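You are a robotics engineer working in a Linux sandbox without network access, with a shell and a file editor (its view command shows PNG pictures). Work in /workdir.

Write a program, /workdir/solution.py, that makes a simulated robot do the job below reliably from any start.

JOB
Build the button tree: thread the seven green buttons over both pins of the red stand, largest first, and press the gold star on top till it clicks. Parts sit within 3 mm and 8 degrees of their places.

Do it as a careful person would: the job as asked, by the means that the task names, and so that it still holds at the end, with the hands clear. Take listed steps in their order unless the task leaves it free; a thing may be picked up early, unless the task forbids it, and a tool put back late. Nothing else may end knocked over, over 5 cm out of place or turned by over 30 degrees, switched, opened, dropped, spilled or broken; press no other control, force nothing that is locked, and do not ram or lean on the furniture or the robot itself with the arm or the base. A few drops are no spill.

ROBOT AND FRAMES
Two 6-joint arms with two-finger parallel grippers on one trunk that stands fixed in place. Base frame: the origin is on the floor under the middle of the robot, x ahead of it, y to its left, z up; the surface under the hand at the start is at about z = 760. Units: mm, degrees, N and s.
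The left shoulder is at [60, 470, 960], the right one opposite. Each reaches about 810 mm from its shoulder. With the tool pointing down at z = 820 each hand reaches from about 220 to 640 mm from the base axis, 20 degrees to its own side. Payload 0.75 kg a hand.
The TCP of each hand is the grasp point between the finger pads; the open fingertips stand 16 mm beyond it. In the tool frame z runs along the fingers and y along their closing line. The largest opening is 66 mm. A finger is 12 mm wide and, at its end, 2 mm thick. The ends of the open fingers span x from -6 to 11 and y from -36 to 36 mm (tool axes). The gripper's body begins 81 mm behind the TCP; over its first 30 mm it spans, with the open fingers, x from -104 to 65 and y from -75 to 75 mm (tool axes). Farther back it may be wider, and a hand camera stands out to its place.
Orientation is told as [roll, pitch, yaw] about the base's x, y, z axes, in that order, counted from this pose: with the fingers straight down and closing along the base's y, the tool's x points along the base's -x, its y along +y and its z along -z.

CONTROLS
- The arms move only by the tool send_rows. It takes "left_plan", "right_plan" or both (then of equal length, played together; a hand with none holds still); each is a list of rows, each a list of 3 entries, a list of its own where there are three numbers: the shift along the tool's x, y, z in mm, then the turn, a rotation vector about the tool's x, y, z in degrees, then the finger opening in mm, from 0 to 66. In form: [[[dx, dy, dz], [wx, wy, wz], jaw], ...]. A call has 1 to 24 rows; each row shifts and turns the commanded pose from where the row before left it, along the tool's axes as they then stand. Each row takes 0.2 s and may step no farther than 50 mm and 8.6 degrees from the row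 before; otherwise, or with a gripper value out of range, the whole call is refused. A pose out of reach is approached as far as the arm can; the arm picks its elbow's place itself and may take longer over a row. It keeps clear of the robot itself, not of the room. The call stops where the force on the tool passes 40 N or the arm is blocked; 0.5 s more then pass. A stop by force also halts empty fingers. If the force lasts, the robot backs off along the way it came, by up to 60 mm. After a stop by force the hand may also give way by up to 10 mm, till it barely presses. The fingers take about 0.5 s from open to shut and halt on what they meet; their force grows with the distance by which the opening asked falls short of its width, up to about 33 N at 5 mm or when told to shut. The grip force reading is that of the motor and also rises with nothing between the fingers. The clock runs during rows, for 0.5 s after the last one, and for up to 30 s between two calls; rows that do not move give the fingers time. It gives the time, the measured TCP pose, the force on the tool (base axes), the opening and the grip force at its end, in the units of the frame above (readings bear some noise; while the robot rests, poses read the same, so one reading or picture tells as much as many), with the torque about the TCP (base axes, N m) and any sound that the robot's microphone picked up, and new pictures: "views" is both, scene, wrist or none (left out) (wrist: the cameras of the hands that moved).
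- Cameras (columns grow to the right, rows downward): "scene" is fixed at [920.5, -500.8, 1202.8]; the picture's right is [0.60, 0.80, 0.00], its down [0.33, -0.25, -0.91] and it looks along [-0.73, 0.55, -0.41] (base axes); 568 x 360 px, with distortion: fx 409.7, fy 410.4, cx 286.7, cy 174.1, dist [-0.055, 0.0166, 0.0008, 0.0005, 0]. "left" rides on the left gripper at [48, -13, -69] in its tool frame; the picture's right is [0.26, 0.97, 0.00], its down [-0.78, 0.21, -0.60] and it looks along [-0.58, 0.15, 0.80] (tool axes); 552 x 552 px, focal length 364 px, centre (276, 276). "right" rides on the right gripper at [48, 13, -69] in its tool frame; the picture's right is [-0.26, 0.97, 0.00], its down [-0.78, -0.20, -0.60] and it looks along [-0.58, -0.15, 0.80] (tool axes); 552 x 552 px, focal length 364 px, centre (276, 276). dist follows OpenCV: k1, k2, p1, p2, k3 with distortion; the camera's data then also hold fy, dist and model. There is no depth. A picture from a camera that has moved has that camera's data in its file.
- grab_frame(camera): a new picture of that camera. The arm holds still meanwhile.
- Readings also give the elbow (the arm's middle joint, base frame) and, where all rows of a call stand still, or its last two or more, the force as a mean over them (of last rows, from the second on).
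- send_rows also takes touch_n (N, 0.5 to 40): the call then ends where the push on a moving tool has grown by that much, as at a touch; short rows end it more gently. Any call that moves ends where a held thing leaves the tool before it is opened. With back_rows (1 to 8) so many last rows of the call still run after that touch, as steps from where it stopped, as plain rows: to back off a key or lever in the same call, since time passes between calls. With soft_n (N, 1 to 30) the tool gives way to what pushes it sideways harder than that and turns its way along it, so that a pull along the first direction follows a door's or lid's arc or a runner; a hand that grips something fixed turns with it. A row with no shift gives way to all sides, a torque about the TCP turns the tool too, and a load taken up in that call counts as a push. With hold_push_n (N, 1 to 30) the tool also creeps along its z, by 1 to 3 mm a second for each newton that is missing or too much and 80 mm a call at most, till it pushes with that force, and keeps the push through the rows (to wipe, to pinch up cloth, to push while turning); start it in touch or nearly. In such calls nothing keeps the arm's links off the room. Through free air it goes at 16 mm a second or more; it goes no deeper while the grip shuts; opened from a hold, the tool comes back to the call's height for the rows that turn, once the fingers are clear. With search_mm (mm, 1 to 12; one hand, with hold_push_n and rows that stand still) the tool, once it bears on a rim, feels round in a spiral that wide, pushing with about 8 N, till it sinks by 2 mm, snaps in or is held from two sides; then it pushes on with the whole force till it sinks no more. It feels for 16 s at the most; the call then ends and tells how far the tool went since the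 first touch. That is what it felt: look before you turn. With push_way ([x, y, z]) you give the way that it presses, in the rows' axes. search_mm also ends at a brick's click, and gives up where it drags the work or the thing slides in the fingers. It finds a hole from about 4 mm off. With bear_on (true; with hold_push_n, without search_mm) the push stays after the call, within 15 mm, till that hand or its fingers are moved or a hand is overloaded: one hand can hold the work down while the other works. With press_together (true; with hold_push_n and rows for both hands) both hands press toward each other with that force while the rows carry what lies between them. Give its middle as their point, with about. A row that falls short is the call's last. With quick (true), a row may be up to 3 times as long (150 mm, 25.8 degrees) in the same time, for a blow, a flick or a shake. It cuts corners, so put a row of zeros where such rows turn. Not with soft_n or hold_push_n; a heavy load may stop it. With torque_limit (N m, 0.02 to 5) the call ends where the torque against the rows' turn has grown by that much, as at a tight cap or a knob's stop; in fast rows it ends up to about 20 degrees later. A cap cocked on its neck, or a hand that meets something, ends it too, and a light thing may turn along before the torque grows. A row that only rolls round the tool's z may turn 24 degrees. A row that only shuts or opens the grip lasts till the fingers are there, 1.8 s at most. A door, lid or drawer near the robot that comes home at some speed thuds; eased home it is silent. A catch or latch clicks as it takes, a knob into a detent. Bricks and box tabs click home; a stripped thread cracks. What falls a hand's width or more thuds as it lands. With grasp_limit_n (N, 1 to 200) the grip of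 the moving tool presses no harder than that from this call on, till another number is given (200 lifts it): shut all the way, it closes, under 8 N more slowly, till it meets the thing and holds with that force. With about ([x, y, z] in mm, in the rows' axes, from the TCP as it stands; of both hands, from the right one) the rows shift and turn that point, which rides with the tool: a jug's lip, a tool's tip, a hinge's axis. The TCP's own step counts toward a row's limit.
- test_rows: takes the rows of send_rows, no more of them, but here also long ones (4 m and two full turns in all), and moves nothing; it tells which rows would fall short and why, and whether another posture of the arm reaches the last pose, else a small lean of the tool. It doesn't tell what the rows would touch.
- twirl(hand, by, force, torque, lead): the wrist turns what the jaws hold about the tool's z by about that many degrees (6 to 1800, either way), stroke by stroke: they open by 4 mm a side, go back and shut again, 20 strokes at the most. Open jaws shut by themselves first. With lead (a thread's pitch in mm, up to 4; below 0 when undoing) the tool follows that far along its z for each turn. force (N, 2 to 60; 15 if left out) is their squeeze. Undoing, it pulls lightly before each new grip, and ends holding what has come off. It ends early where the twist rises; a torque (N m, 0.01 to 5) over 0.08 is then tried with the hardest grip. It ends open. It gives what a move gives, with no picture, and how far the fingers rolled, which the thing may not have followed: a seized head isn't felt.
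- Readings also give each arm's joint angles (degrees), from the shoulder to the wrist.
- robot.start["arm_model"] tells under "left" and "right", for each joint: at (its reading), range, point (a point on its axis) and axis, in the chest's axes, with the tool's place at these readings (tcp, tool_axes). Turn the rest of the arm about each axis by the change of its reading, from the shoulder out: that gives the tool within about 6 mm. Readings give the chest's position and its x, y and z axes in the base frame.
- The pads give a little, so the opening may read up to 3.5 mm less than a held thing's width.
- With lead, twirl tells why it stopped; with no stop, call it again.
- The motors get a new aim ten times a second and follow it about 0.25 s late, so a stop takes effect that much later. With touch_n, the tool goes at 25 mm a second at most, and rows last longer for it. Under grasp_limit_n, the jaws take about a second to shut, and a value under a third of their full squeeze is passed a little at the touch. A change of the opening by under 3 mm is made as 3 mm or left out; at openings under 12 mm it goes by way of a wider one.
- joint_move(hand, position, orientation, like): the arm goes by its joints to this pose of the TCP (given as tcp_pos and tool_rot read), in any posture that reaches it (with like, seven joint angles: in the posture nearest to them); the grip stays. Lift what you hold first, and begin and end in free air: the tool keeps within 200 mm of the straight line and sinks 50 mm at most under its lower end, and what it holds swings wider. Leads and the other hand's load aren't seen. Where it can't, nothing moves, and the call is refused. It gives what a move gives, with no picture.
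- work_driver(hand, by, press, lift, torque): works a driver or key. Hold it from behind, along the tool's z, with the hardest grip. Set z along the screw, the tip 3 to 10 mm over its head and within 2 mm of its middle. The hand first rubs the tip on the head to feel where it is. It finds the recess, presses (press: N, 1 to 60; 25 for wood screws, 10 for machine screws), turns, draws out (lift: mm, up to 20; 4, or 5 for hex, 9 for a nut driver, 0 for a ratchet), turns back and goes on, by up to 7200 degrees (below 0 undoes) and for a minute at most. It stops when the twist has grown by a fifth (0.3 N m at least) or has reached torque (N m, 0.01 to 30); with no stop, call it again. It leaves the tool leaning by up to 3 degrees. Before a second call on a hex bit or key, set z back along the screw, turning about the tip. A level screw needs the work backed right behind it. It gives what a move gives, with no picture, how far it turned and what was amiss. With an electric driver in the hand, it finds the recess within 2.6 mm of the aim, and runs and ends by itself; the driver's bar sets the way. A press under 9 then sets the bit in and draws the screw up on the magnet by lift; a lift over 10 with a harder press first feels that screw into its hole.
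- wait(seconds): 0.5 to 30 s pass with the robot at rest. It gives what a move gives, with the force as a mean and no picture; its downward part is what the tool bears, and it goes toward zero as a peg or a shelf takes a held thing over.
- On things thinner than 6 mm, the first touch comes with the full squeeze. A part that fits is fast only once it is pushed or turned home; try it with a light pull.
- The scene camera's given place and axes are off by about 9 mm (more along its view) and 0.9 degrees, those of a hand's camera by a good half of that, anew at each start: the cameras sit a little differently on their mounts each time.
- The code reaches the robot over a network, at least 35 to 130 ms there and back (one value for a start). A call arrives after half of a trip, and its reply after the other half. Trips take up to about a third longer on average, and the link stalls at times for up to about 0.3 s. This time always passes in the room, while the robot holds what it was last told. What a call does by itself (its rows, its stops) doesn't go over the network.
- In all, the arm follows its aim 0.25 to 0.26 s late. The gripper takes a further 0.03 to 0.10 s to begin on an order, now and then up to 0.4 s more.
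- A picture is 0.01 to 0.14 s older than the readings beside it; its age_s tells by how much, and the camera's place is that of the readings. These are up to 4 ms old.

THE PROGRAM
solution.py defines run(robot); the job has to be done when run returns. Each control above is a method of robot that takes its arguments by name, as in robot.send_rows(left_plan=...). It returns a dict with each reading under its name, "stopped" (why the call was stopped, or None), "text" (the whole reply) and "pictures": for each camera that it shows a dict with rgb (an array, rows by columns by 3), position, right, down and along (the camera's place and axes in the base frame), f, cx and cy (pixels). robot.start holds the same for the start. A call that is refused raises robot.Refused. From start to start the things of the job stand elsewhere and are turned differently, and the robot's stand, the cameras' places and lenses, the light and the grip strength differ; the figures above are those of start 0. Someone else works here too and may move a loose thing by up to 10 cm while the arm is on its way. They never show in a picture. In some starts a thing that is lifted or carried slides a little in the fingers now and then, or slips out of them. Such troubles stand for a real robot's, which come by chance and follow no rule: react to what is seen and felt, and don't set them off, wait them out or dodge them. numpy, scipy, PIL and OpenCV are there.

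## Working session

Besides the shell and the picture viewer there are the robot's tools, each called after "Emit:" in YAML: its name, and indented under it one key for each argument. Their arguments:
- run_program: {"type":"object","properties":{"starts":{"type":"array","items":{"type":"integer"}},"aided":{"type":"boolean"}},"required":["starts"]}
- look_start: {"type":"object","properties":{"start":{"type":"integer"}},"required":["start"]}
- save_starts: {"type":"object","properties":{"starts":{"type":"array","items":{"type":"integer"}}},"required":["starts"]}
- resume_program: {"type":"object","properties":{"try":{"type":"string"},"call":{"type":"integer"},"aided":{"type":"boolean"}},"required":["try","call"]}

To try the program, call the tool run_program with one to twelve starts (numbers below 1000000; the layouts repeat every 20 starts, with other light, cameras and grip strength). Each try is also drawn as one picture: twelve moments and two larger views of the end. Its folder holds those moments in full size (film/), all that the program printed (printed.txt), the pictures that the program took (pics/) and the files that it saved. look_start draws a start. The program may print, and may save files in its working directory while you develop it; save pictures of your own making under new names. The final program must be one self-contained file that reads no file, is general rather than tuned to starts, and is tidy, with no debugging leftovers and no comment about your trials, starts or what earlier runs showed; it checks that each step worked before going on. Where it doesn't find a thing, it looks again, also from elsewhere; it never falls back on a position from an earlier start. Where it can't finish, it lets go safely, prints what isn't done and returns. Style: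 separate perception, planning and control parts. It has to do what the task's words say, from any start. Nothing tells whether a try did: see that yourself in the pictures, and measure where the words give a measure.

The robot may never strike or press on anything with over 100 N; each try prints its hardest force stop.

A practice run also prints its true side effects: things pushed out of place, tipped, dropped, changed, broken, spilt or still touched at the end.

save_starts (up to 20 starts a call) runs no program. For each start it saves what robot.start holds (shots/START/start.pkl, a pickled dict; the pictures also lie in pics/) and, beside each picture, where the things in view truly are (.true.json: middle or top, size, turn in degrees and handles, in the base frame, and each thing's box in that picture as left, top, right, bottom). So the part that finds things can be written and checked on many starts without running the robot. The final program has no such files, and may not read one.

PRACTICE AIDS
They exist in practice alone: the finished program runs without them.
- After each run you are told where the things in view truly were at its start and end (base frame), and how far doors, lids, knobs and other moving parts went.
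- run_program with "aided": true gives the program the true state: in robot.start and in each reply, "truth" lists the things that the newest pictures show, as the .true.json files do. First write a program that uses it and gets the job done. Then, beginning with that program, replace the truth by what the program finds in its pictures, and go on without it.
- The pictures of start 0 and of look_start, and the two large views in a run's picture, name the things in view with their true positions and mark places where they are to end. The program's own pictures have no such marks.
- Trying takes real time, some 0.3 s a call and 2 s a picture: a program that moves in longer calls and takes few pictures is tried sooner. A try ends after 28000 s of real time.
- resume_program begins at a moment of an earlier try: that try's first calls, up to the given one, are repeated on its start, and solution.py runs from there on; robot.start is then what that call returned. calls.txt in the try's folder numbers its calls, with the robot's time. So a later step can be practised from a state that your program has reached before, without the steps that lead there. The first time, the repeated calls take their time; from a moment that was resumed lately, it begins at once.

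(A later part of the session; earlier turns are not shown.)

```bash
cd /workdir; cat src/30_vision.py src/35_parts.py
```

```text
# ---------------------------------------------------------------- perception

def greenness(rgb):
    red, green, blue = np.moveaxis(rgb, -1, 0)
    return np.clip(((green - np.maximum(red, blue)) / (red + green + blue + 30) - 0.02) / 0.06, 0, 1)


def goldness(rgb):
    red, green, blue = np.moveaxis(rgb, -1, 0)
    warm = np.clip((red - green) / 8 + 1, 0, 1)
    return warm * np.clip(((np.minimum(red, green) - blue) / (red + green + blue + 30) - 0.11) / 0.13, 0, 1)


def redness(rgb):
    red, green, blue = np.moveaxis(rgb, -1, 0)
    return np.clip(((red - 2 * green + blue) / (red + green + blue + 30) - 0.03) / 0.10, 0, 1)


def whiteness(rgb):
    return np.clip((rgb.min(-1) / (rgb.max(-1) + 10) - 0.55) / 0.15, 0, 1)


def dimness(rgb):
    return -np.log(rgb.max(-1) + 8)


def or_shade(colour):
    """Adds a second cue to a colour, for things in the hand's shadow."""
    return lambda rgb: np.stack([colour(rgb), 0.6 * dimness(rgb)], -1)


def mirroring(rgb):
    """Cues to brass that mirrors a button: it is darker and less green than the button itself."""
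    return np.stack([goldness(rgb), 1.5 * dimness(rgb), -greenness(rgb)], -1)


def darkness(rgb):
    return np.clip((5.0 - np.log(rgb.max(-1) + 1)) / 0.9, 0, 1)


class View:
    """A hand camera's picture, with the motor angles and the opening that it was taken at."""

    def __init__(self, rig, side, motors, gap, picture):
        self.rig, self.side, self.motors, self.gap = rig, side, motors, gap
        self.rgb = cv2.GaussianBlur(picture['rgb'].astype(np.float32), (0, 0), 0.6)
        self.focal = picture['f']
        self.centre = np.array([picture['cx'], picture['cy']]) - 0.5

    def changed(self, **changes):
        other = copy.copy(self)
        vars(other).update(changes)
        return other

    def riding(self):
        """The same picture with the tool's frame taken for the world's, for things in the hand."""
        return self.changed(motors=None)

    @property
    def tool(self):
        return np.eye(4) if self.motors is None else self.rig.tool(self.side, self.motors)

    @property
    def camera(self):
        return self.tool @ self.rig.mounts[self.side]

    def pixels(self, points):
        """Where points given in the camera's frame appear."""
        return self.focal * points[..., :2] / np.maximum(points[..., 2:], 1.0) + self.centre

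    def project(self, pose, points):
        return self.pixels(transform(inverse(self.camera) @ pose, points))

    def colours(self, pixels):
        pixels = pixels.astype(np.float32)
        return cv2.remap(self.rgb, pixels[..., 0], pixels[..., 1], cv2.INTER_LINEAR)

    def on_level(self, pixel, z):
        """The point at height z that a pixel looks at, or None for a pixel near the horizon."""
        camera = self.camera
        ray = camera[:3, :3] @ np.r_[(pixel - self.centre) / self.focal, 1]
        return camera[:3, 3] + ray * (z - camera[2, 3]) / ray[2] if ray[2] < -0.25 else None

    def mask(self, bodies, margin=0):
        """The pixels covered by bodies, a list of (pose, solids)."""
        image = np.zeros(self.rgb.shape[:2], np.uint8)
        for pose, solids in bodies:
            to_camera = inverse(self.camera) @ pose
            for solid in solids:
                points = transform(to_camera, solid)
                if points[:, 2].min() > 2:
                    hull = cv2.convexHull(np.clip(self.pixels(points), -9000, 9000).astype(np.float32))
                    cv2.fillConvexPoly(image, np.round(hull * 16).astype(np.int32), 1, shift=4)
        if margin:
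            image = cv2.dilate(image, cv2.getStructuringElement(cv2.MORPH_ELLIPSE, (2 * margin + 1,) * 2))
        return image

    def hidden(self, bodies=(), margin=4):
        """The pixels at the picture's border or behind the fingers or the given bodies."""
        image = self.mask([(self.tool, finger_solids(self.gap)), *bodies], margin)
        image[:4] = image[-4:] = image[:, :4] = image[:, -4:] = 1
        return image


def covered(mask, pixels):
    columns, rows = np.clip(np.round(pixels), 0, np.array(mask.shape[::-1]) - 1).astype(int).T
    return mask[rows, columns] > 0


class Edges(namedtuple('Edges', 'view points normals offsets expected')):
    """Model points on an outline, each with the line in the picture that it was found on."""

    def errors(self, to_camera):
        return np.sum(self.view.pixels(transform(to_camera, self.points)) * self.normals, 1) - self.offsets

    def support(self, pose, within=1.0):
        """The share of the expected outline that was found where the pose puts it."""
        errors = self.errors(inverse(self.view.camera) @ pose)
        return np.sum(np.abs(errors) < within) / max(self.expected, 1)

    def drift(self, pose):
        """How many pixels a round outline was found from where the pose puts it, whatever its size."""
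        if len(self.points) < max(5, 0.7 * self.expected):
            return np.inf
        errors = self.errors(inverse(self.view.camera) @ pose)
        return np.linalg.norm(np.linalg.lstsq(np.c_[self.normals, np.ones(len(errors))], errors, rcond=None)[0][:2])


def outline(view, pose, solids, spacing=3.0):
    """Points along the solids' common outline: in their frame, in the picture, and the normals."""
    to_camera = inverse(view.camera) @ pose
    found = []
    for solid in solids:
        seen = transform(to_camera, solid)
        pixels = view.pixels(seen)
        hull = cv2.convexHull(pixels.astype(np.float32), clockwise=False, returnPoints=False).ravel()
        ahead = np.roll(hull, -1)
        sides = pixels[ahead] - pixels[hull]
        lengths = np.linalg.norm(sides, axis=1) + 1e-9
        ends = np.cumsum(lengths)
        marks = np.arange(spacing / 2, min(ends[-1], 4000), spacing)
        k = np.searchsorted(ends, marks)
        share = 1 - (ends[k] - marks) / lengths[k]
        share = (share * seen[hull[k], 2] / (share * seen[hull[k], 2] + (1 - share) * seen[ahead[k], 2]))[:, None]
        found.append((solid[hull[k]] * (1 - share) + solid[ahead[k]] * share,
                      np.c_[sides[k, 1], -sides[k, 0]] / lengths[k, None]))
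    points, normals = (np.vstack(column) for column in zip(*found))
    pixels = view.pixels(transform(to_camera, points))
    if len(solids) > 1:
        outer = ~covered(view.mask([(pose, solids)]), pixels + 2.5 * normals)
        return points[outer], pixels[outer], normals[outer]
    return points, pixels, normals


# wanted picks points of the outline; bloom is by how many pixels all of it may show too far in or out.
Feature = namedtuple('Feature', 'solids colour wanted bloom', defaults=[None, 0.01])
MOST_BLOOM = 1.0    # an outline that is farther in or out belongs to a thing of another size


def find_edges(view, pose, feature, reach, hidden):
    """Searches across a feature's expected outline for where its colour ends."""
    points, pixels, normals = outline(view, pose, feature.solids)
    visible = ~covered(hidden, pixels)
    if feature.wanted:
        visible &= feature.wanted(points)
    points, pixels, normals = points[visible], pixels[visible], normals[visible]
    if not len(points):
        return Edges(view, points, normals, np.zeros(0), 0)
    steps = np.arange(-reach - 6, reach + 6.01, 0.5)
    profiles = view.colours(pixels[:, None] + steps[:, None] * normals[:, None])
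    sums = np.cumsum(np.atleast_3d(feature.colour(profiles)), axis=1)
    places = np.arange(12, len(steps) - 12)
    drop = (sums[:, places - 1] - sums[:, places - 6] - sums[:, places + 5] + sums[:, places]).max(-1) / 5
    best = np.argmax(drop * (1 - 0.3 * (steps[places] / reach) ** 2), axis=1)
    rows, coarse = np.arange(len(points))[:, None], places[best]
    strong = drop[rows[:, 0], best] > 0.25
    place = coarse
    for _ in range(2):
        window = profiles[rows, place[:, None] + np.arange(-6, 7)]
        window = window - 0.5 * window.mean(-1, keepdims=True)
        inside, outside = window[:, :3].mean(1), window[:, -3:].mean(1)
        contrast = inside - outside
        share = np.einsum('nkc,nc->nk', window[:, 2:-2] - outside[:, None], contrast)
        share = np.clip(share / (np.sum(contrast ** 2, 1, keepdims=True) + 1e-6), 0, 1)
        exact = place - 4.5 + share.sum(1)
        place = np.clip(np.round(exact).astype(int), coarse - 4, coarse + 4)
    along = steps[0] + 0.5 * exact
    good = strong & (np.linalg.norm(contrast, axis=1) > 12) & ~covered(hidden, pixels + along[:, None] * normals)
    offsets = np.sum(pixels * normals, 1) + along
    return Edges(view, points[good], normals[good], offsets[good], len(points))


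def fit_body(views, pose, features, spread, reaches, masks=None):
    """Moves a body onto its features' outlines in the views; gives its pose and the edges found."""
    masks = masks or [view.hidden() for view in views]
    from_world = [inverse(view.camera) for view in views for _ in features]
    spread = np.r_[spread, [feature.bloom for feature in features]]
    step = np.zeros(len(spread))
    for reach in reaches:
        found = [find_edges(view, nudged(pose, step), feature, reach, mask)
                 for view, mask in zip(views, masks) for feature in features]

        def errors(values):
            moved = nudged(pose, values)
            return np.concatenate([edges.errors(back @ moved) + bloom
                                   for edges, back, bloom in zip(found, from_world, itertools.cycle(values[6:]))])

        step = robust_fit(errors, step, spread, rounds=3)
    blooms = itertools.cycle(np.clip(step[6:], -MOST_BLOOM, MOST_BLOOM))
    return nudged(pose, step), [edges._replace(offsets=edges.offsets - bloom) for edges, bloom in zip(found, blooms)]


DISC = Feature(disc_solids(), lambda rgb: 1 - redness(rgb))
PINS = Feature(pin_solids(), goldness, lambda points: points[:, 2] > TRUNK_HEIGHT + 4)


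def spot_stand(view):
    """The stand's pose by its white disc in a red rim, or None."""
    pitch = 2.0
    grid = np.stack(np.meshgrid(np.arange(200, 750, pitch), np.arange(-450, 450, pitch), indexing='ij'), -1)
    plane = view.colours(view.project(np.eye(4), np.dstack([grid, np.full(grid.shape[:2], BOARD_Z + DISC_HEIGHT)])))
    radii = pitch * np.hypot(*np.mgrid[-18:19, -18:19])
    rim, inner = np.abs(radii - DISC_RADIUS - 2) < 2.5, np.abs(radii - 0.7 * DISC_RADIUS) < 5
    score = (cv2.filter2D(redness(plane), -1, rim / rim.sum())
             * cv2.filter2D(whiteness(plane) * plane.any(-1), -1, inner / inner.sum()))
    best = np.unravel_index(np.argmax(score), score.shape)
    if score[best] < 0.12:
        return None
    pose, (edges,) = fit_body([view], frame([*grid[best], BOARD_Z]), [DISC], [10, 10, 10, 3, 3, 0.01], (6, 4, 3))
    return (pose, edges) if edges.support(pose) > 0.6 and len(edges.points) > 30 else None


class Rig:
    """What is learnt about this robot: motor offsets, camera mounts, and where the stand and its board are."""

    ARM_SPREAD = [1.5, 1.0, 1.0, 2.5, 2.0, 2.5, 4, 4, 4, 0.5, 0.5, 0.5]
    STAND_SPREAD = [30, 30, 0.7, 5]

    def __init__(self, start):
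        self.chains = {side: Chain(start, side) for side in SIDES}
        self.given_mounts = {}
        for side in SIDES:
            picture = start['pictures'][side]
            axes = rotation(rotation_vector(np.c_[picture['right'], picture['down'], picture['along']]))
            self.given_mounts[side] = inverse(self.chains[side].tool) @ frame(picture['position'], axes)
        self.forget()

    def forget(self):
        self.offsets = {side: np.zeros(6) for side in SIDES}
        self.mounts = dict(self.given_mounts)
        self.values = np.zeros(28)
        self.first_guess = self.stand = self.board = None
        self.stand_edges, self.finger_edges = [], []

    def tool(self, side, motors):
        return self.chains[side].pose(motors + self.offsets[side])

    def _adopt(self, values):
        self.values = values
        if self.first_guess is not None:
            self.stand = self.board = nudged(self.first_guess, np.r_[values[:3], 0, 0, values[3]])
        for side, part in zip(SIDES, values[4:].reshape(2, 12)):
            self.offsets[side] = part[:6]
            self.mounts[side] = nudged(self.given_mounts[side], part[6:])

    def _errors(self, values):
        self._adopt(values)
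        return np.concatenate(
            [edges.errors(inverse(edges.view.camera) @ self.stand) for edges in self.stand_edges]
            + [edges.errors(inverse(self.mounts[edges.view.side])) for edges in self.finger_edges])

    def _solve(self, rounds=4):
        self._adopt(robust_fit(self._errors, self.values, self.STAND_SPREAD + 2 * self.ARM_SPREAD, rounds))

    def fit_fingers(self, views):
        """Places each camera relative to its open fingertips."""
        for side in SIDES:
            own = [view for view in views if view.side == side]
            self.finger_edges += self._finger_edges(own)
        self._solve()

    @staticmethod
    def _finger_edges(views):
        """The fingers stay put while the background changes, so the views are merged."""
        merged = views[0].changed(motors=None, rgb=np.float32(np.percentile([view.rgb for view in views], 75, axis=0)))
        tips = Feature(finger_solids(merged.gap), darkness, lambda points: points[:, 2] > -8)
        points, _, normals = outline(merged, merged.tool, tips.solids)
        points, normals = points[tips.wanted(points)], normals[tips.wanted(points)]
        dark = darkness(merged.rgb)

        def contrast(shift):
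            pixels = merged.project(merged.tool, points + shift)
            inside, outside = (cv2.remap(dark, *np.float32(pixels + way * normals).T[:, None], cv2.INTER_LINEAR)
                               for way in (-5, 5))
            return np.mean(inside - outside)

        shift = max(itertools.product(np.arange(-12, 12.1, 1.5), np.arange(-12, 12.1, 1.5), (-9, -6, -3, 0, 3, 6, 9)),
                    key=contrast)
        return fit_body([merged], frame(shift), [tips], [5, 5, 5, 0.5, 0.5, 0.5], (8, 4, 3), [merged.mask([])])[1]

    def fit_disc(self, views):
        """A first calibration from the stand's white disc; False if no view shows it."""
        spotted = [found for found in map(spot_stand, views) if found]
        if not spotted:
            return False
        middle = np.median([pose[:3, 3] for pose, _ in spotted], axis=0)
        spotted = [(pose, edges) for pose, edges in spotted if np.linalg.norm((pose[:3, 3] - middle)[:2]) < 60]
        if self.first_guess is None:
            self.first_guess = frame([*middle[:2], BOARD_Z])
        self.stand_edges = [edges for _, edges in spotted]
        self._solve(rounds=8)
        return bool(spotted)

    def fit_pins(self, views, close_views):
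        """The full calibration from disc and pins; gives the share of the pins' outline matched in each close view."""
        axis = np.array([[0, y, z] for y in (-PIN_OFFSET, PIN_OFFSET)
                         for z in np.arange(TRUNK_HEIGHT + 5, SHORT_PIN - 2, 2)])

        def gold_along_pins(angle):
            return sum(goldness(view.colours(view.project(spun(self.stand, angle), axis)[None])).mean()
                       for view in close_views)

        self.first_guess = spun(self.first_guess, max(np.arange(-88, 90, 4), key=gold_along_pins))
        self._adopt(self.values)
        for reach in (7, 4, 2.5):
            discs = [find_edges(view, self.stand, DISC, reach, view.hidden()) for view in views]
            pins = [find_edges(view, self.stand, PINS, reach, view.hidden()) for view in close_views]
            self.stand_edges = [edges for edges in discs + pins if len(edges.points) > max(12, 0.4 * edges.expected)]
            self._solve()
        return [edges.support(self.stand) for edges in pins]


Sighting = namedtuple('Sighting', 'part pose quality')
COLOURS = {'button': greenness, 'star': goldness}
HOLE_GRID = 0.25    # the pitch at which a button's face is sampled


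def patches(view, kind, hidden):
    """Yields the places on the work surface where a kind of part's colour shows, each with its pixels."""
    coloured = np.uint8((COLOURS[kind](view.rgb) > 0.6) & (hidden == 0))
    coloured = cv2.morphologyEx(coloured, cv2.MORPH_CLOSE, np.ones((5, 5), np.uint8))
    contours = cv2.findContours(coloured, cv2.RETR_EXTERNAL, cv2.CHAIN_APPROX_SIMPLE)[0]
    cv2.drawContours(coloured, [contour for contour in contours if cv2.contourArea(contour) < 60000], -1, 1, -1)
    depth = cv2.distanceTransform(coloured, cv2.DIST_L2, 5)
    labels = cv2.connectedComponents(cv2.morphologyEx(coloured, cv2.MORPH_OPEN, np.ones((3, 3), np.uint8)))[1]
    rows, columns = np.indices(depth.shape)
    for _ in range(30):
        _, radius, _, peak = cv2.minMaxLoc(depth)
        if radius < 5:
            return
        place = view.on_level(np.array(peak, float), BOARD_Z + 5)
        scale = 1.0 if place is None else view.focal / transform(inverse(view.camera), place)[2]
        extent = 1.5 * radius + (8 if kind == 'button' else 22) * scale
        patch = (labels == labels[peak[::-1]]) & (np.hypot(columns - peak[0], rows - peak[1]) < extent)
        depth[patch] = depth[peak[::-1]] = 0
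        if place is not None and 6 < radius / scale < 38:
            place = view.on_level(np.array([columns[patch].mean(), rows[patch].mean()]), BOARD_Z + 5)
            if place is not None:
                yield place, patch


def guesses(view, part, place, patch, hidden):
    """Resting poses of a part at a patch, with how well each covers it, the best first."""
    found = []
    for axes in part.rests:
        pose = frame(place - axes @ part.middle, axes)
        shape = (view.mask([(pose, part.solids)]) > 0) & (hidden == 0)
        found.append((np.count_nonzero(shape & patch) / max(np.count_nonzero(shape | patch), 1), pose))
    return sorted(found, key=lambda guess: -guess[0])


def silhouette(part):
    """A button's glossy side mirrors what it lies on, so only the edge of its face is trusted."""
    if part is STAR:
        return Feature(part.solids, or_shade(goldness), bloom=0.5)
    return Feature(part.solids, or_shade(greenness), lambda points: points[:, 2] > 2, bloom=0.7)


def whole_outline(part):
    return Feature(part.solids, or_shade(COLOURS[part.kind]), bloom=0.7)


def holes(part):
    """A hole shows dark, or in the colour of what lies behind it."""
    def hollowness(rgb):
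        return np.stack([dimness(rgb), -0.6 * COLOURS[part.kind](rgb)], -1)

    radius, z = (HUB_HOLE_RADIUS, HUB_HOLE_DEPTH) if part is STAR else (HOLE_RADIUS, BUTTON_THICKNESS / 2 - HOLE_DEPTH)
    return [Feature([ring(radius, z, y)], hollowness, bloom=0.7) for y in (-PIN_OFFSET, PIN_OFFSET)]


def shows_holes(view, part, pose):
    return unit(transform(inverse(pose), view.camera[:3, 3]))[2] * (-1 if part is STAR else 1) > 0.2


def hole_likeness(view, face):
    """How much each point of a grid on a button's face looks like the middle of a hole."""
    radii = HOLE_GRID * np.hypot(*np.mgrid[-16:17, -16:17])
    hole, surround = radii < HOLE_RADIUS, np.abs(radii - HOLE_RADIUS - 1.2) < 0.5
    colours = view.colours(view.project(np.eye(4), face))
    usual = np.float32(cv2.medianBlur(np.uint8(colours), 33))
    unusual = np.linalg.norm(colours - usual, axis=-1) / (np.linalg.norm(usual, axis=-1) + 1)
    return cv2.filter2D(np.minimum(unusual, 0.6), -1, hole / hole.sum() - surround / surround.sum())


def onto_holes(views, pose):
    """A button's pose centred on its holes and turned so that they lie along y, or None if it shows none."""
    grid = np.dstack([*(HOLE_GRID * np.mgrid[-60:61, -60:61]), np.full((121, 121), BUTTON_THICKNESS / 2 - HOLE_DEPTH)])
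    likeness = sum(hole_likeness(view, transform(pose, grid)) for view in views) / len(views)
    angles = np.arange(-90, 90, 2.0)
    spokes = PIN_OFFSET / HOLE_GRID * np.c_[-np.sin(np.radians(angles)), np.cos(np.radians(angles))]
    middles = np.array(list(itertools.product(np.arange(-10, 10.1), repeat=2)))
    first, second = (cv2.remap(likeness, *np.float32(60 + middles[:, None] + way * spokes).T[::-1], cv2.INTER_LINEAR)
                     for way in (-1, 1))
    score = (np.minimum(first, second) + first + second) / 3
    angle, middle = np.unravel_index(np.argmax(score), score.shape)
    return spun(pose @ frame([*HOLE_GRID * middles[middle], 0]), angles[angle]) if score.max() > 0.1 else None


def match(views, part, pose, features, spread, reaches, masks):
    """Fits a part in the views; its quality is the share of its outline that was found."""
    pose, found = fit_body(views, pose, features, spread, reaches, masks)
    matched = sum(edges.support(pose, 1.2) * edges.expected for edges in found)
    least = 0.4 * max(len(outline(view, pose, part.solids)[0]) for view in views)
    return Sighting(part, pose, matched / max(sum(edges.expected for edges in found), least, 1))


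def pinpoint(views, part, pose, spread, masks, reaches=(5, 3, 2.5)):
    """The part fitted from a close guess, by its holes too where they show."""
    if not all(shows_holes(view, part, pose) for view in views):
        return match(views, part, pose, [whole_outline(part)], spread, reaches, masks)
    pose = pose if part is STAR else onto_holes(views, pose)
    if pose is None:
        return Sighting(part, None, 0.0)
    return match(views, part, pose, [silhouette(part), *holes(part)], spread, reaches, masks)


def refine(views, part, pose, spread, masks, reaches=(12, 6, 3)):
    """The part fitted from a rough guess."""
    pose = match(views, part, pose, [Feature(part.solids, COLOURS[part.kind])], spread, reaches, masks).pose
    return pinpoint(views, part, pose, spread, masks)


def glimpses(view, kind, tree):
    """Yields what looks like a part from afar, with its size as a share of that part's."""
    hidden, eye = view.hidden([tree]), view.camera[:3, 3]
    for place, patch in patches(view, kind, hidden):
        if np.all((place[:2] > SEARCH_AREA[0]) & (place[:2] < SEARCH_AREA[1])):
            cover, pose, part = max(((*guesses(view, part, place, patch, hidden)[0], part) for part in PARTS
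                                     if part.kind == kind), key=lambda guess: guess[0])
            if cover > 0.55:
                seen = match([view], part, pose, [Feature(part.solids, COLOURS[kind])], [30, 30, 30, 8, 8, 12],
                             (6, 4, 2.5), [hidden])
                ray = transform(seen.pose, part.middle) - eye
                size = (BOARD_Z + 5 - eye[2]) / ray[2]
                whole = np.mean(~covered(hidden, outline(view, seen.pose, part.solids)[1]))
                yield seen._replace(pose=shifted(seen.pose, (size - 1) * ray), quality=seen.quality * whole), size


def survey_parts(views, parts, tree):
    """Rough poses of those of the parts that show in views from afar."""
    things = []
    for seen, size in sorted((glimpse for view in views for kind in COLOURS for glimpse in glimpses(view, kind, tree)),
                             key=lambda glimpse: -glimpse[0].quality):
        if seen.quality > 0.4 and all(np.linalg.norm((seen.pose - other.pose)[:2, 3]) > 22 for other, _ in things):
            things.append((seen, size * seen.part.width))
    gains = np.array([[max(0.0, seen.quality - (np.log(width / part.width) / 0.2) ** 2) * (seen.part.kind == part.kind)
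                       for seen, width in things] for part in parts]).reshape(len(parts), -1)
    return {parts[row]: things[column][0].pose for row, column in zip(*linear_sum_assignment(gains, maximize=True))
            if gains[row, column] > 0}


def locate(views, part, near, tree):
    """The pose of a loose part near a place, from close views of it, or None."""
    masks, best = [view.hidden([tree]) for view in views], Sighting(part, None, 0.55 if part is STAR else 0.7)
    for view, hidden in zip(views, masks):
        for place, patch in patches(view, part.kind, hidden):
            for cover, pose in guesses(view, part, place, patch, hidden)[:3]:
                if cover > 0.5 and np.linalg.norm((place - near)[:2]) < 130 and best.quality < 0.9:
                    seen = refine(views, part, pose, [10, 10, 6, 15, 15, 15], masks, (18, 10, 5, 3))
                    if seen.quality > best.quality and abs(transform(seen.pose, part.middle)[2] - BOARD_Z - 5) < 14:
                        best = seen
    return best.pose


def unmoved(view, part, hold):
    """Whether a held part's holes still show just where its hold puts them."""
    view = view.riding()
    found = [find_edges(view, hold, hole, 3, view.hidden()) for hole in holes(part)]
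    return shows_holes(view, part, hold) and np.mean([edges.drift(hold) for edges in found]) < 1.6


def in_hand(view, part, hold):
    """The pose in the tool's frame of the part between the fingers, or None.

    One picture tells depth poorly, so the expected hold is kept to unless the part has slid.
    """
    view = view.riding()
    masks, spin = [view.hidden()], 4.0 if part is STAR else 1.0
    seen = pinpoint([view], part, hold, [0.5, 0.5, 0.5, spin, 1, 2], masks, (8, 5, 3, 2.5))
    if seen.quality > 0.7 and np.linalg.norm((seen.pose - hold)[:3, 3]) < 1.8 and abs(seen.pose[:3, 2] @ hold[:3, 2]) > 0.996:
        return seen.pose
    best = max(seen, Sighting(part, None, 0.6), key=lambda seen: seen.quality)
    for (x, z), turn in itertools.product(((0, 0), (6, 0), (-6, 0), (0, 6)), (0, -20, 20)):
        start = nudged(hold, np.array([x, 0, z, 0, turn, 0]))
        seen = refine([view], part, start, [4, 0.3, 4, 4, 15, 4], masks, (16, 8, 4))
        if seen.quality > best.quality - 0.03 and abs(seen.pose[1, 3] - hold[1, 3]) < 1.5:
            best = seen
            if best.quality > 0.8:
                break
    return best.pose


def sight_pins(view, stand, stacked, load):
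    """The stand's pose trimmed, at the same height, to its pins as they show past the load, or None."""
    bottom, masks = TRUNK_HEIGHT + BUTTON_THICKNESS * stacked, [view.hidden([load])]
    for colour, reaches, play in ((goldness, (8, 4, 3), 0.45), (mirroring, (8, 4, 3), 0.45),
                                  (goldness, (20, 10, 5, 3), 1.5)):
        bare = Feature(pin_solids(bottom), colour, lambda points: points[:, 2] > bottom + 2, bloom=1.0)
        pose, (edges,) = fit_body([view], stand, [bare], [play, play, 0.01, 0.01, 0.01, 0.8], reaches, masks)
        if edges.expected > 10 and edges.support(pose) > 0.5:
            return pose
    return None


def sight_stand(views, stand, stacked):
    """The stand's pose where it has been slid to, by the near edge of its white disc, or None."""
    shifts = np.array(list(itertools.product(np.arange(-130, 131, 2), np.arange(-130, 131, 2), [0])))
    middles, spokes = transform(stand, DISC_HEIGHT * UP) + shifts[:, None], ring(1, 0, count=36)
    score = np.zeros(len(shifts))
    for view in views:
        near = spokes[np.argsort(spokes @ (stand - view.camera)[:3, 3])[:15]]
        inside, outside = (view.colours(view.project(np.eye(4), middles + (DISC_RADIUS + step) * near))
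                           for step in (-2.2, 2.2))
        score += np.mean(whiteness(inside) * redness(outside), axis=1)
    pose = shifted(stand, shifts[np.argmax(score)])
    masks = [view.hidden([(pose, stack_solids(stacked))]) for view in views]
    pose, found = fit_body(views, pose, [DISC], [3, 3, 0.01, 0.01, 0.01, 0.01], (6, 4, 3), masks)
    trace('stand', score.max(), [(e.expected, round(float(e.support(pose)), 2)) for e in found if e.expected])
    return pose if score.max() > 0.5 and any(edges.expected > 15 and edges.support(pose) > 0.6 for edges in found) else None


def seated(view, part, seat):
    """Whether a part is seen on its seat; the button under it looks much the same, but lower in the picture."""
    seen = match([view], part, seat, [silhouette(part)], [1, 1, 8, 2, 2, 2], (14, 7, 3), [view.hidden()])
    off, ray = (seen.pose - seat)[:3, 3], unit((seat - view.camera)[:3, 3])
    trace('  seated', seen.quality, off, np.linalg.norm(np.cross(off, ray)))
    near = np.linalg.norm(np.cross(off, ray)) < (4.5 if part is STAR else 2.8) and np.linalg.norm(off) < 6.5
    return near and seen.quality > 0.5
```

```bash
cd /workdir; cat src/40_planning.py src/50_control.py
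```

```text
# ------------------------------------------------------------------ planning

# A hold is the part's pose in the tool's frame; only final holds serve for threading.
Holds = namedtuple('Holds', 'poses widths costs final')
Plan = namedtuple('Plan', 'side hold width spot')    # spot: where to lay the part down, or None for the pins

HOVER = 35.0    # the height from which the hand comes straight down


def hand_boxes(gap):
    """Boxes round the hand, as low and high corners in the tool's frame with y taken positive."""
    half = gap / 2
    return np.array([[[-4, half, 6], [10, half + 5.5, 16]], [[-7, half, -10], [13, half + 12, 6]],
                     [[-11, half, -35], [19, half + 22, -10]], [[-20, half, -81], [30, half + 38, -35]],
                     [[25, 0, -95], [72, 36, -58]], [[-104, 0, -111], [65, 75, -81]], [[-70, 0, -230], [70, 60, -111]]])


def lifted(poses, height):
    poses = np.array(poses)
    poses[..., 2, 3] += height
    return poses


def side_of(point):
    return 'left' if point[1] > 0 else 'right'


def opening_for(width):
    return np.minimum(FULL_GAP, width + 14)


def button_holds(width):
    """Holds by the rim, with the fingertips' lowest corner just above the underside."""
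    holds = []
    for lean, heading in itertools.product(np.arange(-20, 71, 5), np.arange(0, 360, 7.5)):
        anchor = np.mean(FINGER_TIP_X) + 4.2 * np.clip(lean / 25, -1, 1)
        height = 1.8 - BUTTON_THICKNESS / 2 + max((x - anchor) * np.sin(np.radians(lean)) for x in FINGER_TIP_X)
        pose = frame([anchor, 0, FINGER_TIP_Z]) @ inverse(frame(height * UP, tool_axes(heading, lean)))
        holds.append((pose, width, 0.15 * abs(lean - 22), lean <= 40))
    return Holds(*map(np.array, zip(*holds)))


def star_holds():
    """Holds by the hub with the camera on its side are final; those by the points only move the star about."""
    def hold(place, axes, depth):
        return frame([np.mean(FINGER_TIP_X), 0, FINGER_TIP_Z - depth]) @ inverse(frame(place, axes))

    holds = []
    for face, lean, roll, depth in itertools.product((0, 180), range(50, 121, 10), range(-30, 31, 10), (7, 4)):
        cost = 0.15 * abs(lean - 80) + 0.1 * abs(roll) + (7 - depth)
        holds += [(hold(7.5 * UP, tool_axes(face + roll, lean), depth), HUB_DIAMETER, cost, lean <= 90),
                  (hold(7.5 * UP, tool_axes(face + roll, -lean), depth), HUB_DIAMETER, cost + 2, False)]
    point = STAR_OUTER * rotation([-72, 0, 0]) @ UP + STAR_MIDDLE * UP
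    top = STAR_MIDDLE + STAR_OUTER
    for face, turn, lean in itertools.product((0, 180), range(0, 360, 90), range(-30, 41, 10)):
        axes = rotation(face * UP) @ rotation([0, 90, 0]) @ tool_axes(turn, lean)
        height, width = (top / 2, top) if turn % 180 else (point[2], 2 * point[1])
        holds.append((hold(height * UP, axes, 3), width, 8 + 0.1 * abs(lean), False))
    return Holds(*map(np.array, zip(*holds)))


def laid_down(part, spots, holds):
    """The tool's poses for laying a part on spots; a steeply held button is tipped, to keep the hand up."""
    if part is STAR:
        return spots @ np.linalg.inv(holds)
    tips = np.maximum(0, np.degrees(np.arccos(-holds[..., 2, 2])) - 42)
    poses = spots @ np.linalg.inv(holds)
    across, places = poses[..., :3, 1], np.broadcast_to(spots[..., :3, 3], poses.shape[:-2] + (3,))
    turns = Rotation.from_rotvec((across * tips[..., None]).reshape(-1, 3), degrees=True).as_matrix()
    poses[..., :3, 3] -= places
    poses[..., :3, :] = turns.reshape(poses.shape[:-2] + (3, 3)) @ poses[..., :3, :]
    poses[..., :3, 3] += places
    return lifted(poses, part.reach * np.sin(np.radians(tips)))


class Planner:
    """Chooses viewpoints, holds and routes, given where the stand and the loose parts are."""

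    PLENTY = 20.0    # a margin beyond this is no better

    def __init__(self, rig):
        self.rig, self.loose, self.stacked = rig, {}, []
        self.holds = {part: star_holds() if part is STAR else button_holds(part.width) for part in PARTS}
        self.main = None

    def choose_main(self):
        """The arm on the stand's side does the threading."""
        self.main = side_of(self.rig.stand[:3, 3])

    def seat(self, part):
        """The part's place on the tree."""
        height = TRUNK_HEIGHT + BUTTON_THICKNESS * PARTS.index(part) - part.underside
        return shifted(self.rig.stand, height * UP)

    def _balls(self, without):
        """What stands in the way, as middles and radii of balls; the next seat counts as taken."""
        stand = np.vstack([np.c_[ring(POT_RADIUS - 12, DISC_HEIGHT - 10, count=10), np.full(10, 13)],
                           np.c_[ring(POT_RADIUS + 2, 6, count=12), np.full(12, 12)],
                           [[0, 0, z, 9] for z in np.arange(LONG_PIN - 7, DISC_HEIGHT, -8)]])
        bodies = [(self.rig.stand, stand)]
        bodies += [(self.seat(part), part.balls) for part in PARTS[:len(self.stacked) + 1] if part is not without]
        bodies += [(pose, part.balls) for part, pose in self.loose.items() if part is not without]
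        return np.vstack([np.c_[transform(pose, balls[:, :3]), balls[:, 3]] for pose, balls in bodies])

    def on_board(self, points, margin):
        local = transform(inverse(self.rig.board), points)[..., :2]
        low, high = np.transpose(BOARD_AREA)
        return np.all((local > low + margin) & (local < high - margin), -1)

    def _height(self, poses, points):
        """How far the lowest of some points of the tool is above board, table or the robot's deck."""
        places = np.einsum('nij,mj->nmi', poses[:, :3, :3], points) + poses[:, None, :3, 3]
        ground = np.where(self.on_board(places, -1.0), BOARD_Z, TABLE_Z)
        return np.min(places[..., 2] - np.where(places[..., 0] < DECK_X, DECK_Z, ground), 1)

    def clearances(self, side, poses, gap, without=None, load=None, with_tips=True):
        """From each obstacle, for many poses: of the hand, its load (points in the tool's frame) and the forearm."""
        boxes, balls = hand_boxes(gap), self._balls(without)
        corners = np.array([corner for box in boxes[0 if with_tips else 3:]
                            for corner in itertools.product(box[:, 0], [*box[:, 1], *-box[:, 1]], box[:, 2])])
        if load is not None:
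            corners, folded = np.vstack([corners, load]), np.c_[load[:, 0], np.abs(load[:, 1]), load[:, 2]]
            boxes = np.vstack([boxes, [[folded.min(0) * [1, 0, 1], folded.max(0)]]])
        local = np.einsum('nji,nmj->nmi', poses[:, :3, :3], balls[:, :3] - poses[:, None, :3, 3])
        local[..., 1] = np.abs(local[..., 1])
        hand = np.min([np.linalg.norm(np.maximum(0, np.maximum(low - local, local - high)), axis=-1)
                       for low, high in boxes], axis=0) - balls[:, 3]
        chain = self.rig.chains[side]
        arm = np.linspace(chain.wrist(poses), np.broadcast_to(chain.shoulder, (len(poses), 3)), 20)
        forearm = np.linalg.norm(arm - transform(self.rig.stand, LONG_PIN * UP), axis=-1).min(0) - 40
        return np.c_[hand, forearm, self._height(poses, corners) - 4]

    def room(self, side, poses, gap, without=None, with_tips=True):
        return self.clearances(side, poses, gap, without, with_tips=with_tips).min(1)

    def _merit(self, side, part, poses, widths):
        """The least margin in coming down on each pose from above; only those over 0 will do."""
        shape, chain = poses.shape[:-2], self.rig.chains[side]
        poses, widths = poses.reshape(-1, 4, 4), np.broadcast_to(widths, shape).ravel()
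        merits = np.minimum(np.minimum(chain.ease(poses), chain.ease(lifted(poses, HOVER))), self.PLENTY)
        for width in np.unique(widths):
            gap = opening_for(width)
            tips = np.array(list(itertools.product(FINGER_TIP_X, np.array([-gap, -width, width, gap]) / 2, [FINGER_TIP_Z])))
            for margin in (lambda some: 8 * (self._height(some, tips) + 1.5),
                           lambda some: 1.5 * (self.room(side, some, gap, part, with_tips=False) - 3),
                           lambda some: 1.5 * (self.room(side, lifted(some, HOVER), gap, part, with_tips=False) - 3)):
                good = (merits > 0) & (widths == width)
                if good.any():
                    merits[good] = np.minimum(merits[good], margin(poses[good]))
        return merits.reshape(shape)

    def threading(self, part, holds):
        """For each hold: the margin in threading the part, the cost of the posture, and the part's turn."""
        chain, seat = self.rig.chains[self.main], self.seat(part)
        rise = self.rig.stand[2, 3] + LONG_PIN + 20 - seat[2, 3] - part.underside
        poses = np.array([spun(seat, turn) for turn in (0, 180)])[:, None] @ np.linalg.inv(holds)
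        askew = heading_of(np.moveaxis(poses[..., :3, 1], -1, 0)) - 90 - heading_of(seat[:3, 3] - chain.shoulder)
        askew = np.abs((askew + 180) % 360 - 180)
        merits = np.min([chain.ease(poses), chain.ease(lifted(poses, rise)), 75 - askew], axis=0).clip(max=self.PLENTY)
        best = np.argmax(merits - 0.06 * askew, axis=0), np.arange(len(holds))
        return merits[best], 0.06 * askew[best], 180 * best[0]

    def plan(self, part, shunned=()):
        """The best way to take a loose part: straight to the pins, or to a spot from which that can be done.

        Shunned are the closing lines, in the base's axes, of grips that have failed.
        """
        def worth(merits, costs):
            return np.where(merits > 0, merits + 10 - costs - 2 * np.maximum(0, 7 - merits), -np.inf)

        holds = self.holds[part]
        onward, awkward, _ = self.threading(part, holds.poses)
        onward = np.where(holds.final, onward, 0.0)
        final, costs = np.flatnonzero(onward > 0), holds.costs + awkward
        grips = self.loose[part] @ np.linalg.inv(holds.poses)
        picks = {side: self._merit(side, part, grips, holds.widths) for side in SIDES}
        doubts = 15 * np.sum(np.abs(grips[:, :3, 1] @ np.reshape(shunned, (-1, 3)).T) > 0.97, axis=1)
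        direct = worth(np.minimum(picks[self.main], onward), costs + doubts) + 12
        k = np.argmax(direct)
        best, plan = direct[k], Plan(self.main, holds.poses[k], holds.widths[k], None)
        for spots in self._spots(part):
            if best > 18:
                break
            poses = spots[:, None] @ np.linalg.inv(holds.poses[final])
            later = np.minimum(self._merit(self.main, part, poses, holds.widths[final]), onward[final])
            later = worth(later, costs[final]).max(1, initial=-np.inf)
            spots, later = spots[later > best], later[later > best]
            for side in SIDES if len(spots) else ():
                usable = np.argsort(-worth(picks[side], holds.costs + doubts))[:min(80, np.sum(picks[side] > 0))]
                now = self._merit(side, part, laid_down(part, spots[:, None], holds.poses[usable]), holds.widths[usable])
                now = worth(np.minimum(now, picks[side][usable]), (holds.costs + doubts)[usable])
                both = np.minimum(now, later[:, None]) + 0.05 * (np.maximum(now, later[:, None]) - 30)
                if both.max(initial=-np.inf) > best:
                    spot, k = np.unravel_index(np.argmax(both), both.shape)
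                    best, plan = both[spot, k], Plan(side, holds.poses[usable[k]], holds.widths[usable[k]], spots[spot])
        return plan if best > -np.inf else None

    def _spots(self, part):
        """Yields free, flat places on the board, the best first, each as the part's poses in all its turns."""
        grid = np.array(list(itertools.product(np.arange(-140, 60, 5), np.arange(-300, 301, 10), [0])))
        places, balls = transform(self.rig.board, grid), self._balls(part)
        free = np.min(np.linalg.norm(places[:, None, :2] - balls[:, :2], axis=-1) - balls[:, 3], 1) - part.reach
        aside = np.abs(places[:, 1] - 60 * SIDES[self.main])
        rating = np.where(self.on_board(places, part.reach + 6) & (free > 10),
                          np.minimum(free, 45) - 0.15 * aside - 0.1 * places[:, 0], -np.inf)
        while rating.max() > -np.inf:
            place = places[np.argmax(rating)]
            yield np.array([spun(frame([*place[:2], BOARD_Z]), yaw) @ part.lying
                            for yaw in range(0, 360 if part is STAR else 180, 15)])
            rating[np.linalg.norm(places - place, axis=1) < 40] = -np.inf

    def resting_place(self, side, part, hold, width):
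        """Where an arm can best let go of what it holds, as low over the board as the fingers allow, or None."""
        spots = np.array(list(self._spots(part))).reshape(-1, 4, 4)
        for height in (1, 5, 10, 20):
            merits = self._merit(side, part, laid_down(part, lifted(spots, height), hold), width)
            if merits.max(initial=0) > 0:
                return lifted(spots[np.argmax(merits)], height)
        return None

    def over_pins(self, part, hold, height):
        """The tool's pose that has the part in line with the pins, its underside so high over their top."""
        turn = self.threading(part, hold[None])[2][0]
        return spun(lifted(self.rig.stand, LONG_PIN + height - part.underside), turn) @ inverse(hold)

    def pressing(self, point):
        """The most upright pose that puts a point of the tool between the seated star's shoulders."""
        seat = self.seat(STAR)
        poses = np.array([frame(transform(seat, (STAR_SHOULDERS + 2) * UP), tool_axes(heading_of(seat[:3, 0]), lean))
                          @ frame(-point) for lean in range(10, 51, 5)])
        ease = self.rig.chains[self.main].ease(lifted(poses, HOVER))
        return poses[np.argmax(np.minimum(ease, 10))]

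    def vantage(self, side, target, distance, turn, lean):
        """A pose that shows the target ahead of the fingers, from as near as the arm gets, or None."""
        chain, mount = self.rig.chains[side], self.rig.mounts[side]
        poses = []
        for step in range(16):
            axes = tool_axes(heading_of(target - chain.shoulder) + turn, lean + 1.5 * step)
            poses.append(frame(target - axes @ transform(mount, (distance + 6 * step) * np.array([0, -0.24, 0.97])), axes))
        poses = np.array(poses)
        good = (chain.ease(poses) > 8) & (self.room(side, poses, FULL_GAP) > 18)
        return poses[np.argmax(good)] if good.any() else None

    def _raised(self, side, pose, height):
        """The pose brought up to a height, and toward the shoulder if the arm's reach asks for it."""
        chain = self.rig.chains[side]
        pose = lifted(pose, max(0.0, height - pose[2, 3]))
        inward = unit((chain.shoulder - chain.wrist(pose)) * [1, 1, 0])
        return shifted(pose, inward * 1.3 * max(0.0, 10 - chain.slack(pose)))

    def route(self, side, start, goal, gap, without=None, load=None):
        """The lowest clear way between two poses, as legs of joint angles."""
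        chain, best = self.rig.chains[side], None
        for height in (0, 840, 900, 970, 1010, 1060):
            stops = [start] + [self._raised(side, pose, height) for pose in (start, goal) if pose[2, 3] < height - 5]
            stops += [goal]
            legs = []
            for first, second in zip(stops, stops[1:]):
                ends = chain.angles(np.array([first, second]))
                count = max(np.abs(ends[1] - ends[0]).max() / 7, np.linalg.norm((second - first)[:3, 3]) / 35)
                legs.append(np.linspace(*ends, int(count) + 2)[1:])
            poses = np.array([start] + [chain.pose(angles) for angles in np.vstack(legs)])
            room = self.clearances(side, poses, gap, without, load)
            away = [np.linalg.norm((poses - end)[:, :2, 3], axis=1, keepdims=True) for end in (start, goal)]
            shortfall = np.max(np.minimum(room[0] + 0.2 * away[0], room[-1] + 0.2 * away[1]).clip(max=22) - room)
            if best is None or shortfall < best[0] - 1:
                best = shortfall, legs
            if shortfall < 2:
                break
        if best[0] > 2: trace('ROUTE', best[0], start[:3, 3], goal[:3, 3], room[0].min(), room[-1].min())
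        return best[1]


# ------------------------------------------------------------------- control

class Setback(Exception):
    """A step didn't work out; the job takes stock and tries again."""


class Arm:
    """Moves one arm in true poses, making up for the joints' sag and friction."""

    FRICTION = np.array([0.33, 0.72, 0.33, 0.0, 0.0, 0.25])      # half the dead band of each joint
    COMPLIANCE = np.array([0.23, 0.23, 0.23, 1.0, 0.9, 2.0])    # degrees that a joint gives for 1 N m
    SHOULDER, WRIST = 1, [3, 4]

    def __init__(self, robot, rig, side):
        self.robot, self.rig, self.side, self.chain = robot, rig, side, rig.chains[side]
        self.clicks = 0
        self._read(robot.start)
        self.command = self.motors.copy()
        self.sag, self.way = np.zeros(6), np.zeros(6)
        self.jaw = self.gap

    def _read(self, reply):
        """Merges the joint and tool readings into finer motor angles than either gives."""
        self.reply = reply
        angles = np.array(reply[self.side + '_joint angles'], float)[self.chain.used]
        roll, pitch, yaw = reply[self.side + '_tool_rot']
        axes = rotation([0, 0, yaw]) @ rotation([0, pitch, 0]) @ rotation([roll, 0, 0]) @ TOOL_DOWN
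        pose, slopes = self.chain.jacobian(angles)
        weights = np.repeat([1 / 0.1, 1 / 0.04], 3)
        error = difference(frame(reply[self.side + '_tcp_pos'], axes), pose)
        self.motors = angles + np.linalg.lstsq(np.vstack([slopes * weights[:, None], np.eye(6) / 0.035]),
                                               np.r_[error * weights, np.zeros(6)], rcond=None)[0]
        self.gap = float(reply[self.side + '_finger_gap'])
        self.force = np.array(reply[self.side + '_force'], float)
        self.clicks += len(re.findall(r'^heard.*(click|snap)', reply['text'], re.MULTILINE))

    @property
    def angles(self):
        return self.motors + self.rig.offsets[self.side]

    @property
    def pose(self):
        return self.chain.pose(self.angles)

    def view(self):
        return View(self.rig, self.side, self.motors, self.gap, self.reply['pictures'][self.side])

    def _send(self, commands, rest=0, look=False):
        """Plays motor commands, one to a row, then rests."""
        rows, pose = [], self.chain.pose(self.command)
        for command in commands:
            goal = self.chain.pose(command)
            step = inverse(pose) @ goal
            count = int(max(np.linalg.norm(step[:3, 3]) / 48, np.linalg.norm(rotation_vector(step[:3, :3])) / 8.4)) + 1
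            whole, start = difference(goal, pose), pose
            for k in range(count):
                goal = nudged(start, whole * (k + 1) / count)
                step, pose = inverse(pose) @ goal, goal
                rows.append([step[:3, 3].tolist(), rotation_vector(step[:3, :3]).tolist(), self.jaw])
            self.command = command
        rows += [[[0, 0, 0], [0, 0, 0], self.jaw]] * rest
        while rows:
            batch, rows = rows[:24], rows[24:]
            self._play(batch, {'views': 'wrist'} if look and not rows else {})

    def _play(self, rows, options):
        try:
            self._read(self.robot.send_rows(**{self.side + '_plan': rows}, **options))
            trouble = self.reply['stopped'] or ('out of reach' if 'out of reach' in self.reply['text'] else None)
        except self.robot.Refused as refusal:
            trouble = refusal
        if trouble:
            self._stay()
            raise Setback(f'the {self.side} arm was stopped ({str(trouble).split(";")[0]})')

    def _stay(self):
        """Commands the arm to stay where it is, since a stop leaves the commanded pose in doubt."""
        self.command = self.motors + self.sag
        pose = self.chain.pose(self.command)
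        orientation = Rotation.from_matrix(pose[:3, :3] @ TOOL_DOWN).as_euler('xyz', degrees=True)
        try:
            self._read(self.robot.joint_move(hand=self.side, position=pose[:3, 3].tolist(), orientation=orientation.tolist(),
                                             like=self.reply[self.side + '_joint angles']))
        except self.robot.Refused:
            self.command = self.motors

    def follow(self, path, look=False, rest=1, learn=True):
        """Runs through true joint angles, leading each joint by its lag."""
        commands, last, before = [], self.motors, self.motors
        for angles in path:
            motors = angles - self.rig.offsets[self.side]
            moving = np.abs(motors - last) > 0.06
            self.way = np.where(moving, np.sign(motors - last), self.way)
            last = np.where(moving, motors, last)
            commands.append(motors + self.sag + self.way * self.FRICTION)
        self._send(commands, rest, look)
        if learn:
            lag = self.command - self.motors - self.way * self.FRICTION
            driven = np.abs(last - before) > 0.15
            self.sag = np.where(driven, self.sag + 0.7 * np.clip(lag - self.sag, -1.5, 1.5), self.sag)

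    def travel(self, legs, **options):
        """Runs a route, coming nearly to rest at its corners."""
        self.follow([angles for leg in legs for angles in (*leg, leg[-1])], **options)

    def line(self, goal, step=25.0, **options):
        """A straight move, for short ways that are known to be free."""
        start = self.pose
        whole = difference(goal, start)
        count = int(max(np.linalg.norm(whole[:3]) / step, np.linalg.norm(whole[3:]) / 6)) + 1
        if self.chain.slack(goal) < 1:
            raise Setback(f'a pose is out of the {self.side} arm\'s reach')
        self.follow(self.chain.angles(np.array([nudged(start, whole * (k + 1) / count) for k in range(count)])), **options)

    def settle(self, goal, within=1.5, tries=3):
        for _ in range(tries):
            if np.linalg.norm(difference(goal, self.pose)[:3]) < within:
                break
            self.line(goal)

    def look(self):
        self._send([], rest=1, look=True)
        return self.view()

    def grip(self, opening, rest=3, look=False):
        self.jaw = float(np.clip(opening, 0, FULL_GAP))
        self._send([], rest, look)

    def _levers(self, point):
        """Where a point of the tool is, and how far a degree of each joint moves it."""
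        pose, points, axes = self.chain.solve_forward(self.angles)
        place = transform(pose, point)
        return place, np.radians(np.cross(axes, place - points))

    def trim(self, point, goal):
        """Moves a point of the tool the last bit across by the wrist, which doesn't stick as the big joints do."""
        place, levers = self._levers(point)
        levers, error, command = levers[self.WRIST, :2], (goal - place)[:2], self.command.copy()
        if np.linalg.norm(error) > 0.5:
            command[self.WRIST] += np.linalg.solve(levers @ levers.T + 2 * np.eye(2), levers @ error)
            self._send([command], rest=1)

    def dip(self, point, height):
        """Lowers a point of the tool by the shoulder alone: the other joints stay stuck and don't wander."""
        joint, (place, levers) = self.SHOULDER, self._levers(point)
        change = (height - place[2]) / levers[joint, 2]
        self.way[joint] = np.sign(change)
        command = self.command.copy()
        command[joint] = self.motors[joint] + change + self.sag[joint] + self.way[joint] * self.FRICTION[joint]
        self._send(np.linspace(self.command, command, int(abs(change) / 0.4) + 2)[1:], rest=1)

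    def press(self, forces):
        """Bears straight down with one force after another till it clicks, then eases off."""
        base, clicks = self.command, self.clicks
        torques = -np.degrees(self.chain.jacobian(self.angles)[1][2]) / 1000
        for force in forces:
            self._send(np.linspace(self.command, base + self.COMPLIANCE * torques * force, 3)[1:], rest=1)
            trace('  press', force, self.pose[:3, 3], self.force, self.clicks)
            if self.clicks > clicks:
                break
        self._send(np.linspace(self.command, base, 4)[1:], rest=1)
```

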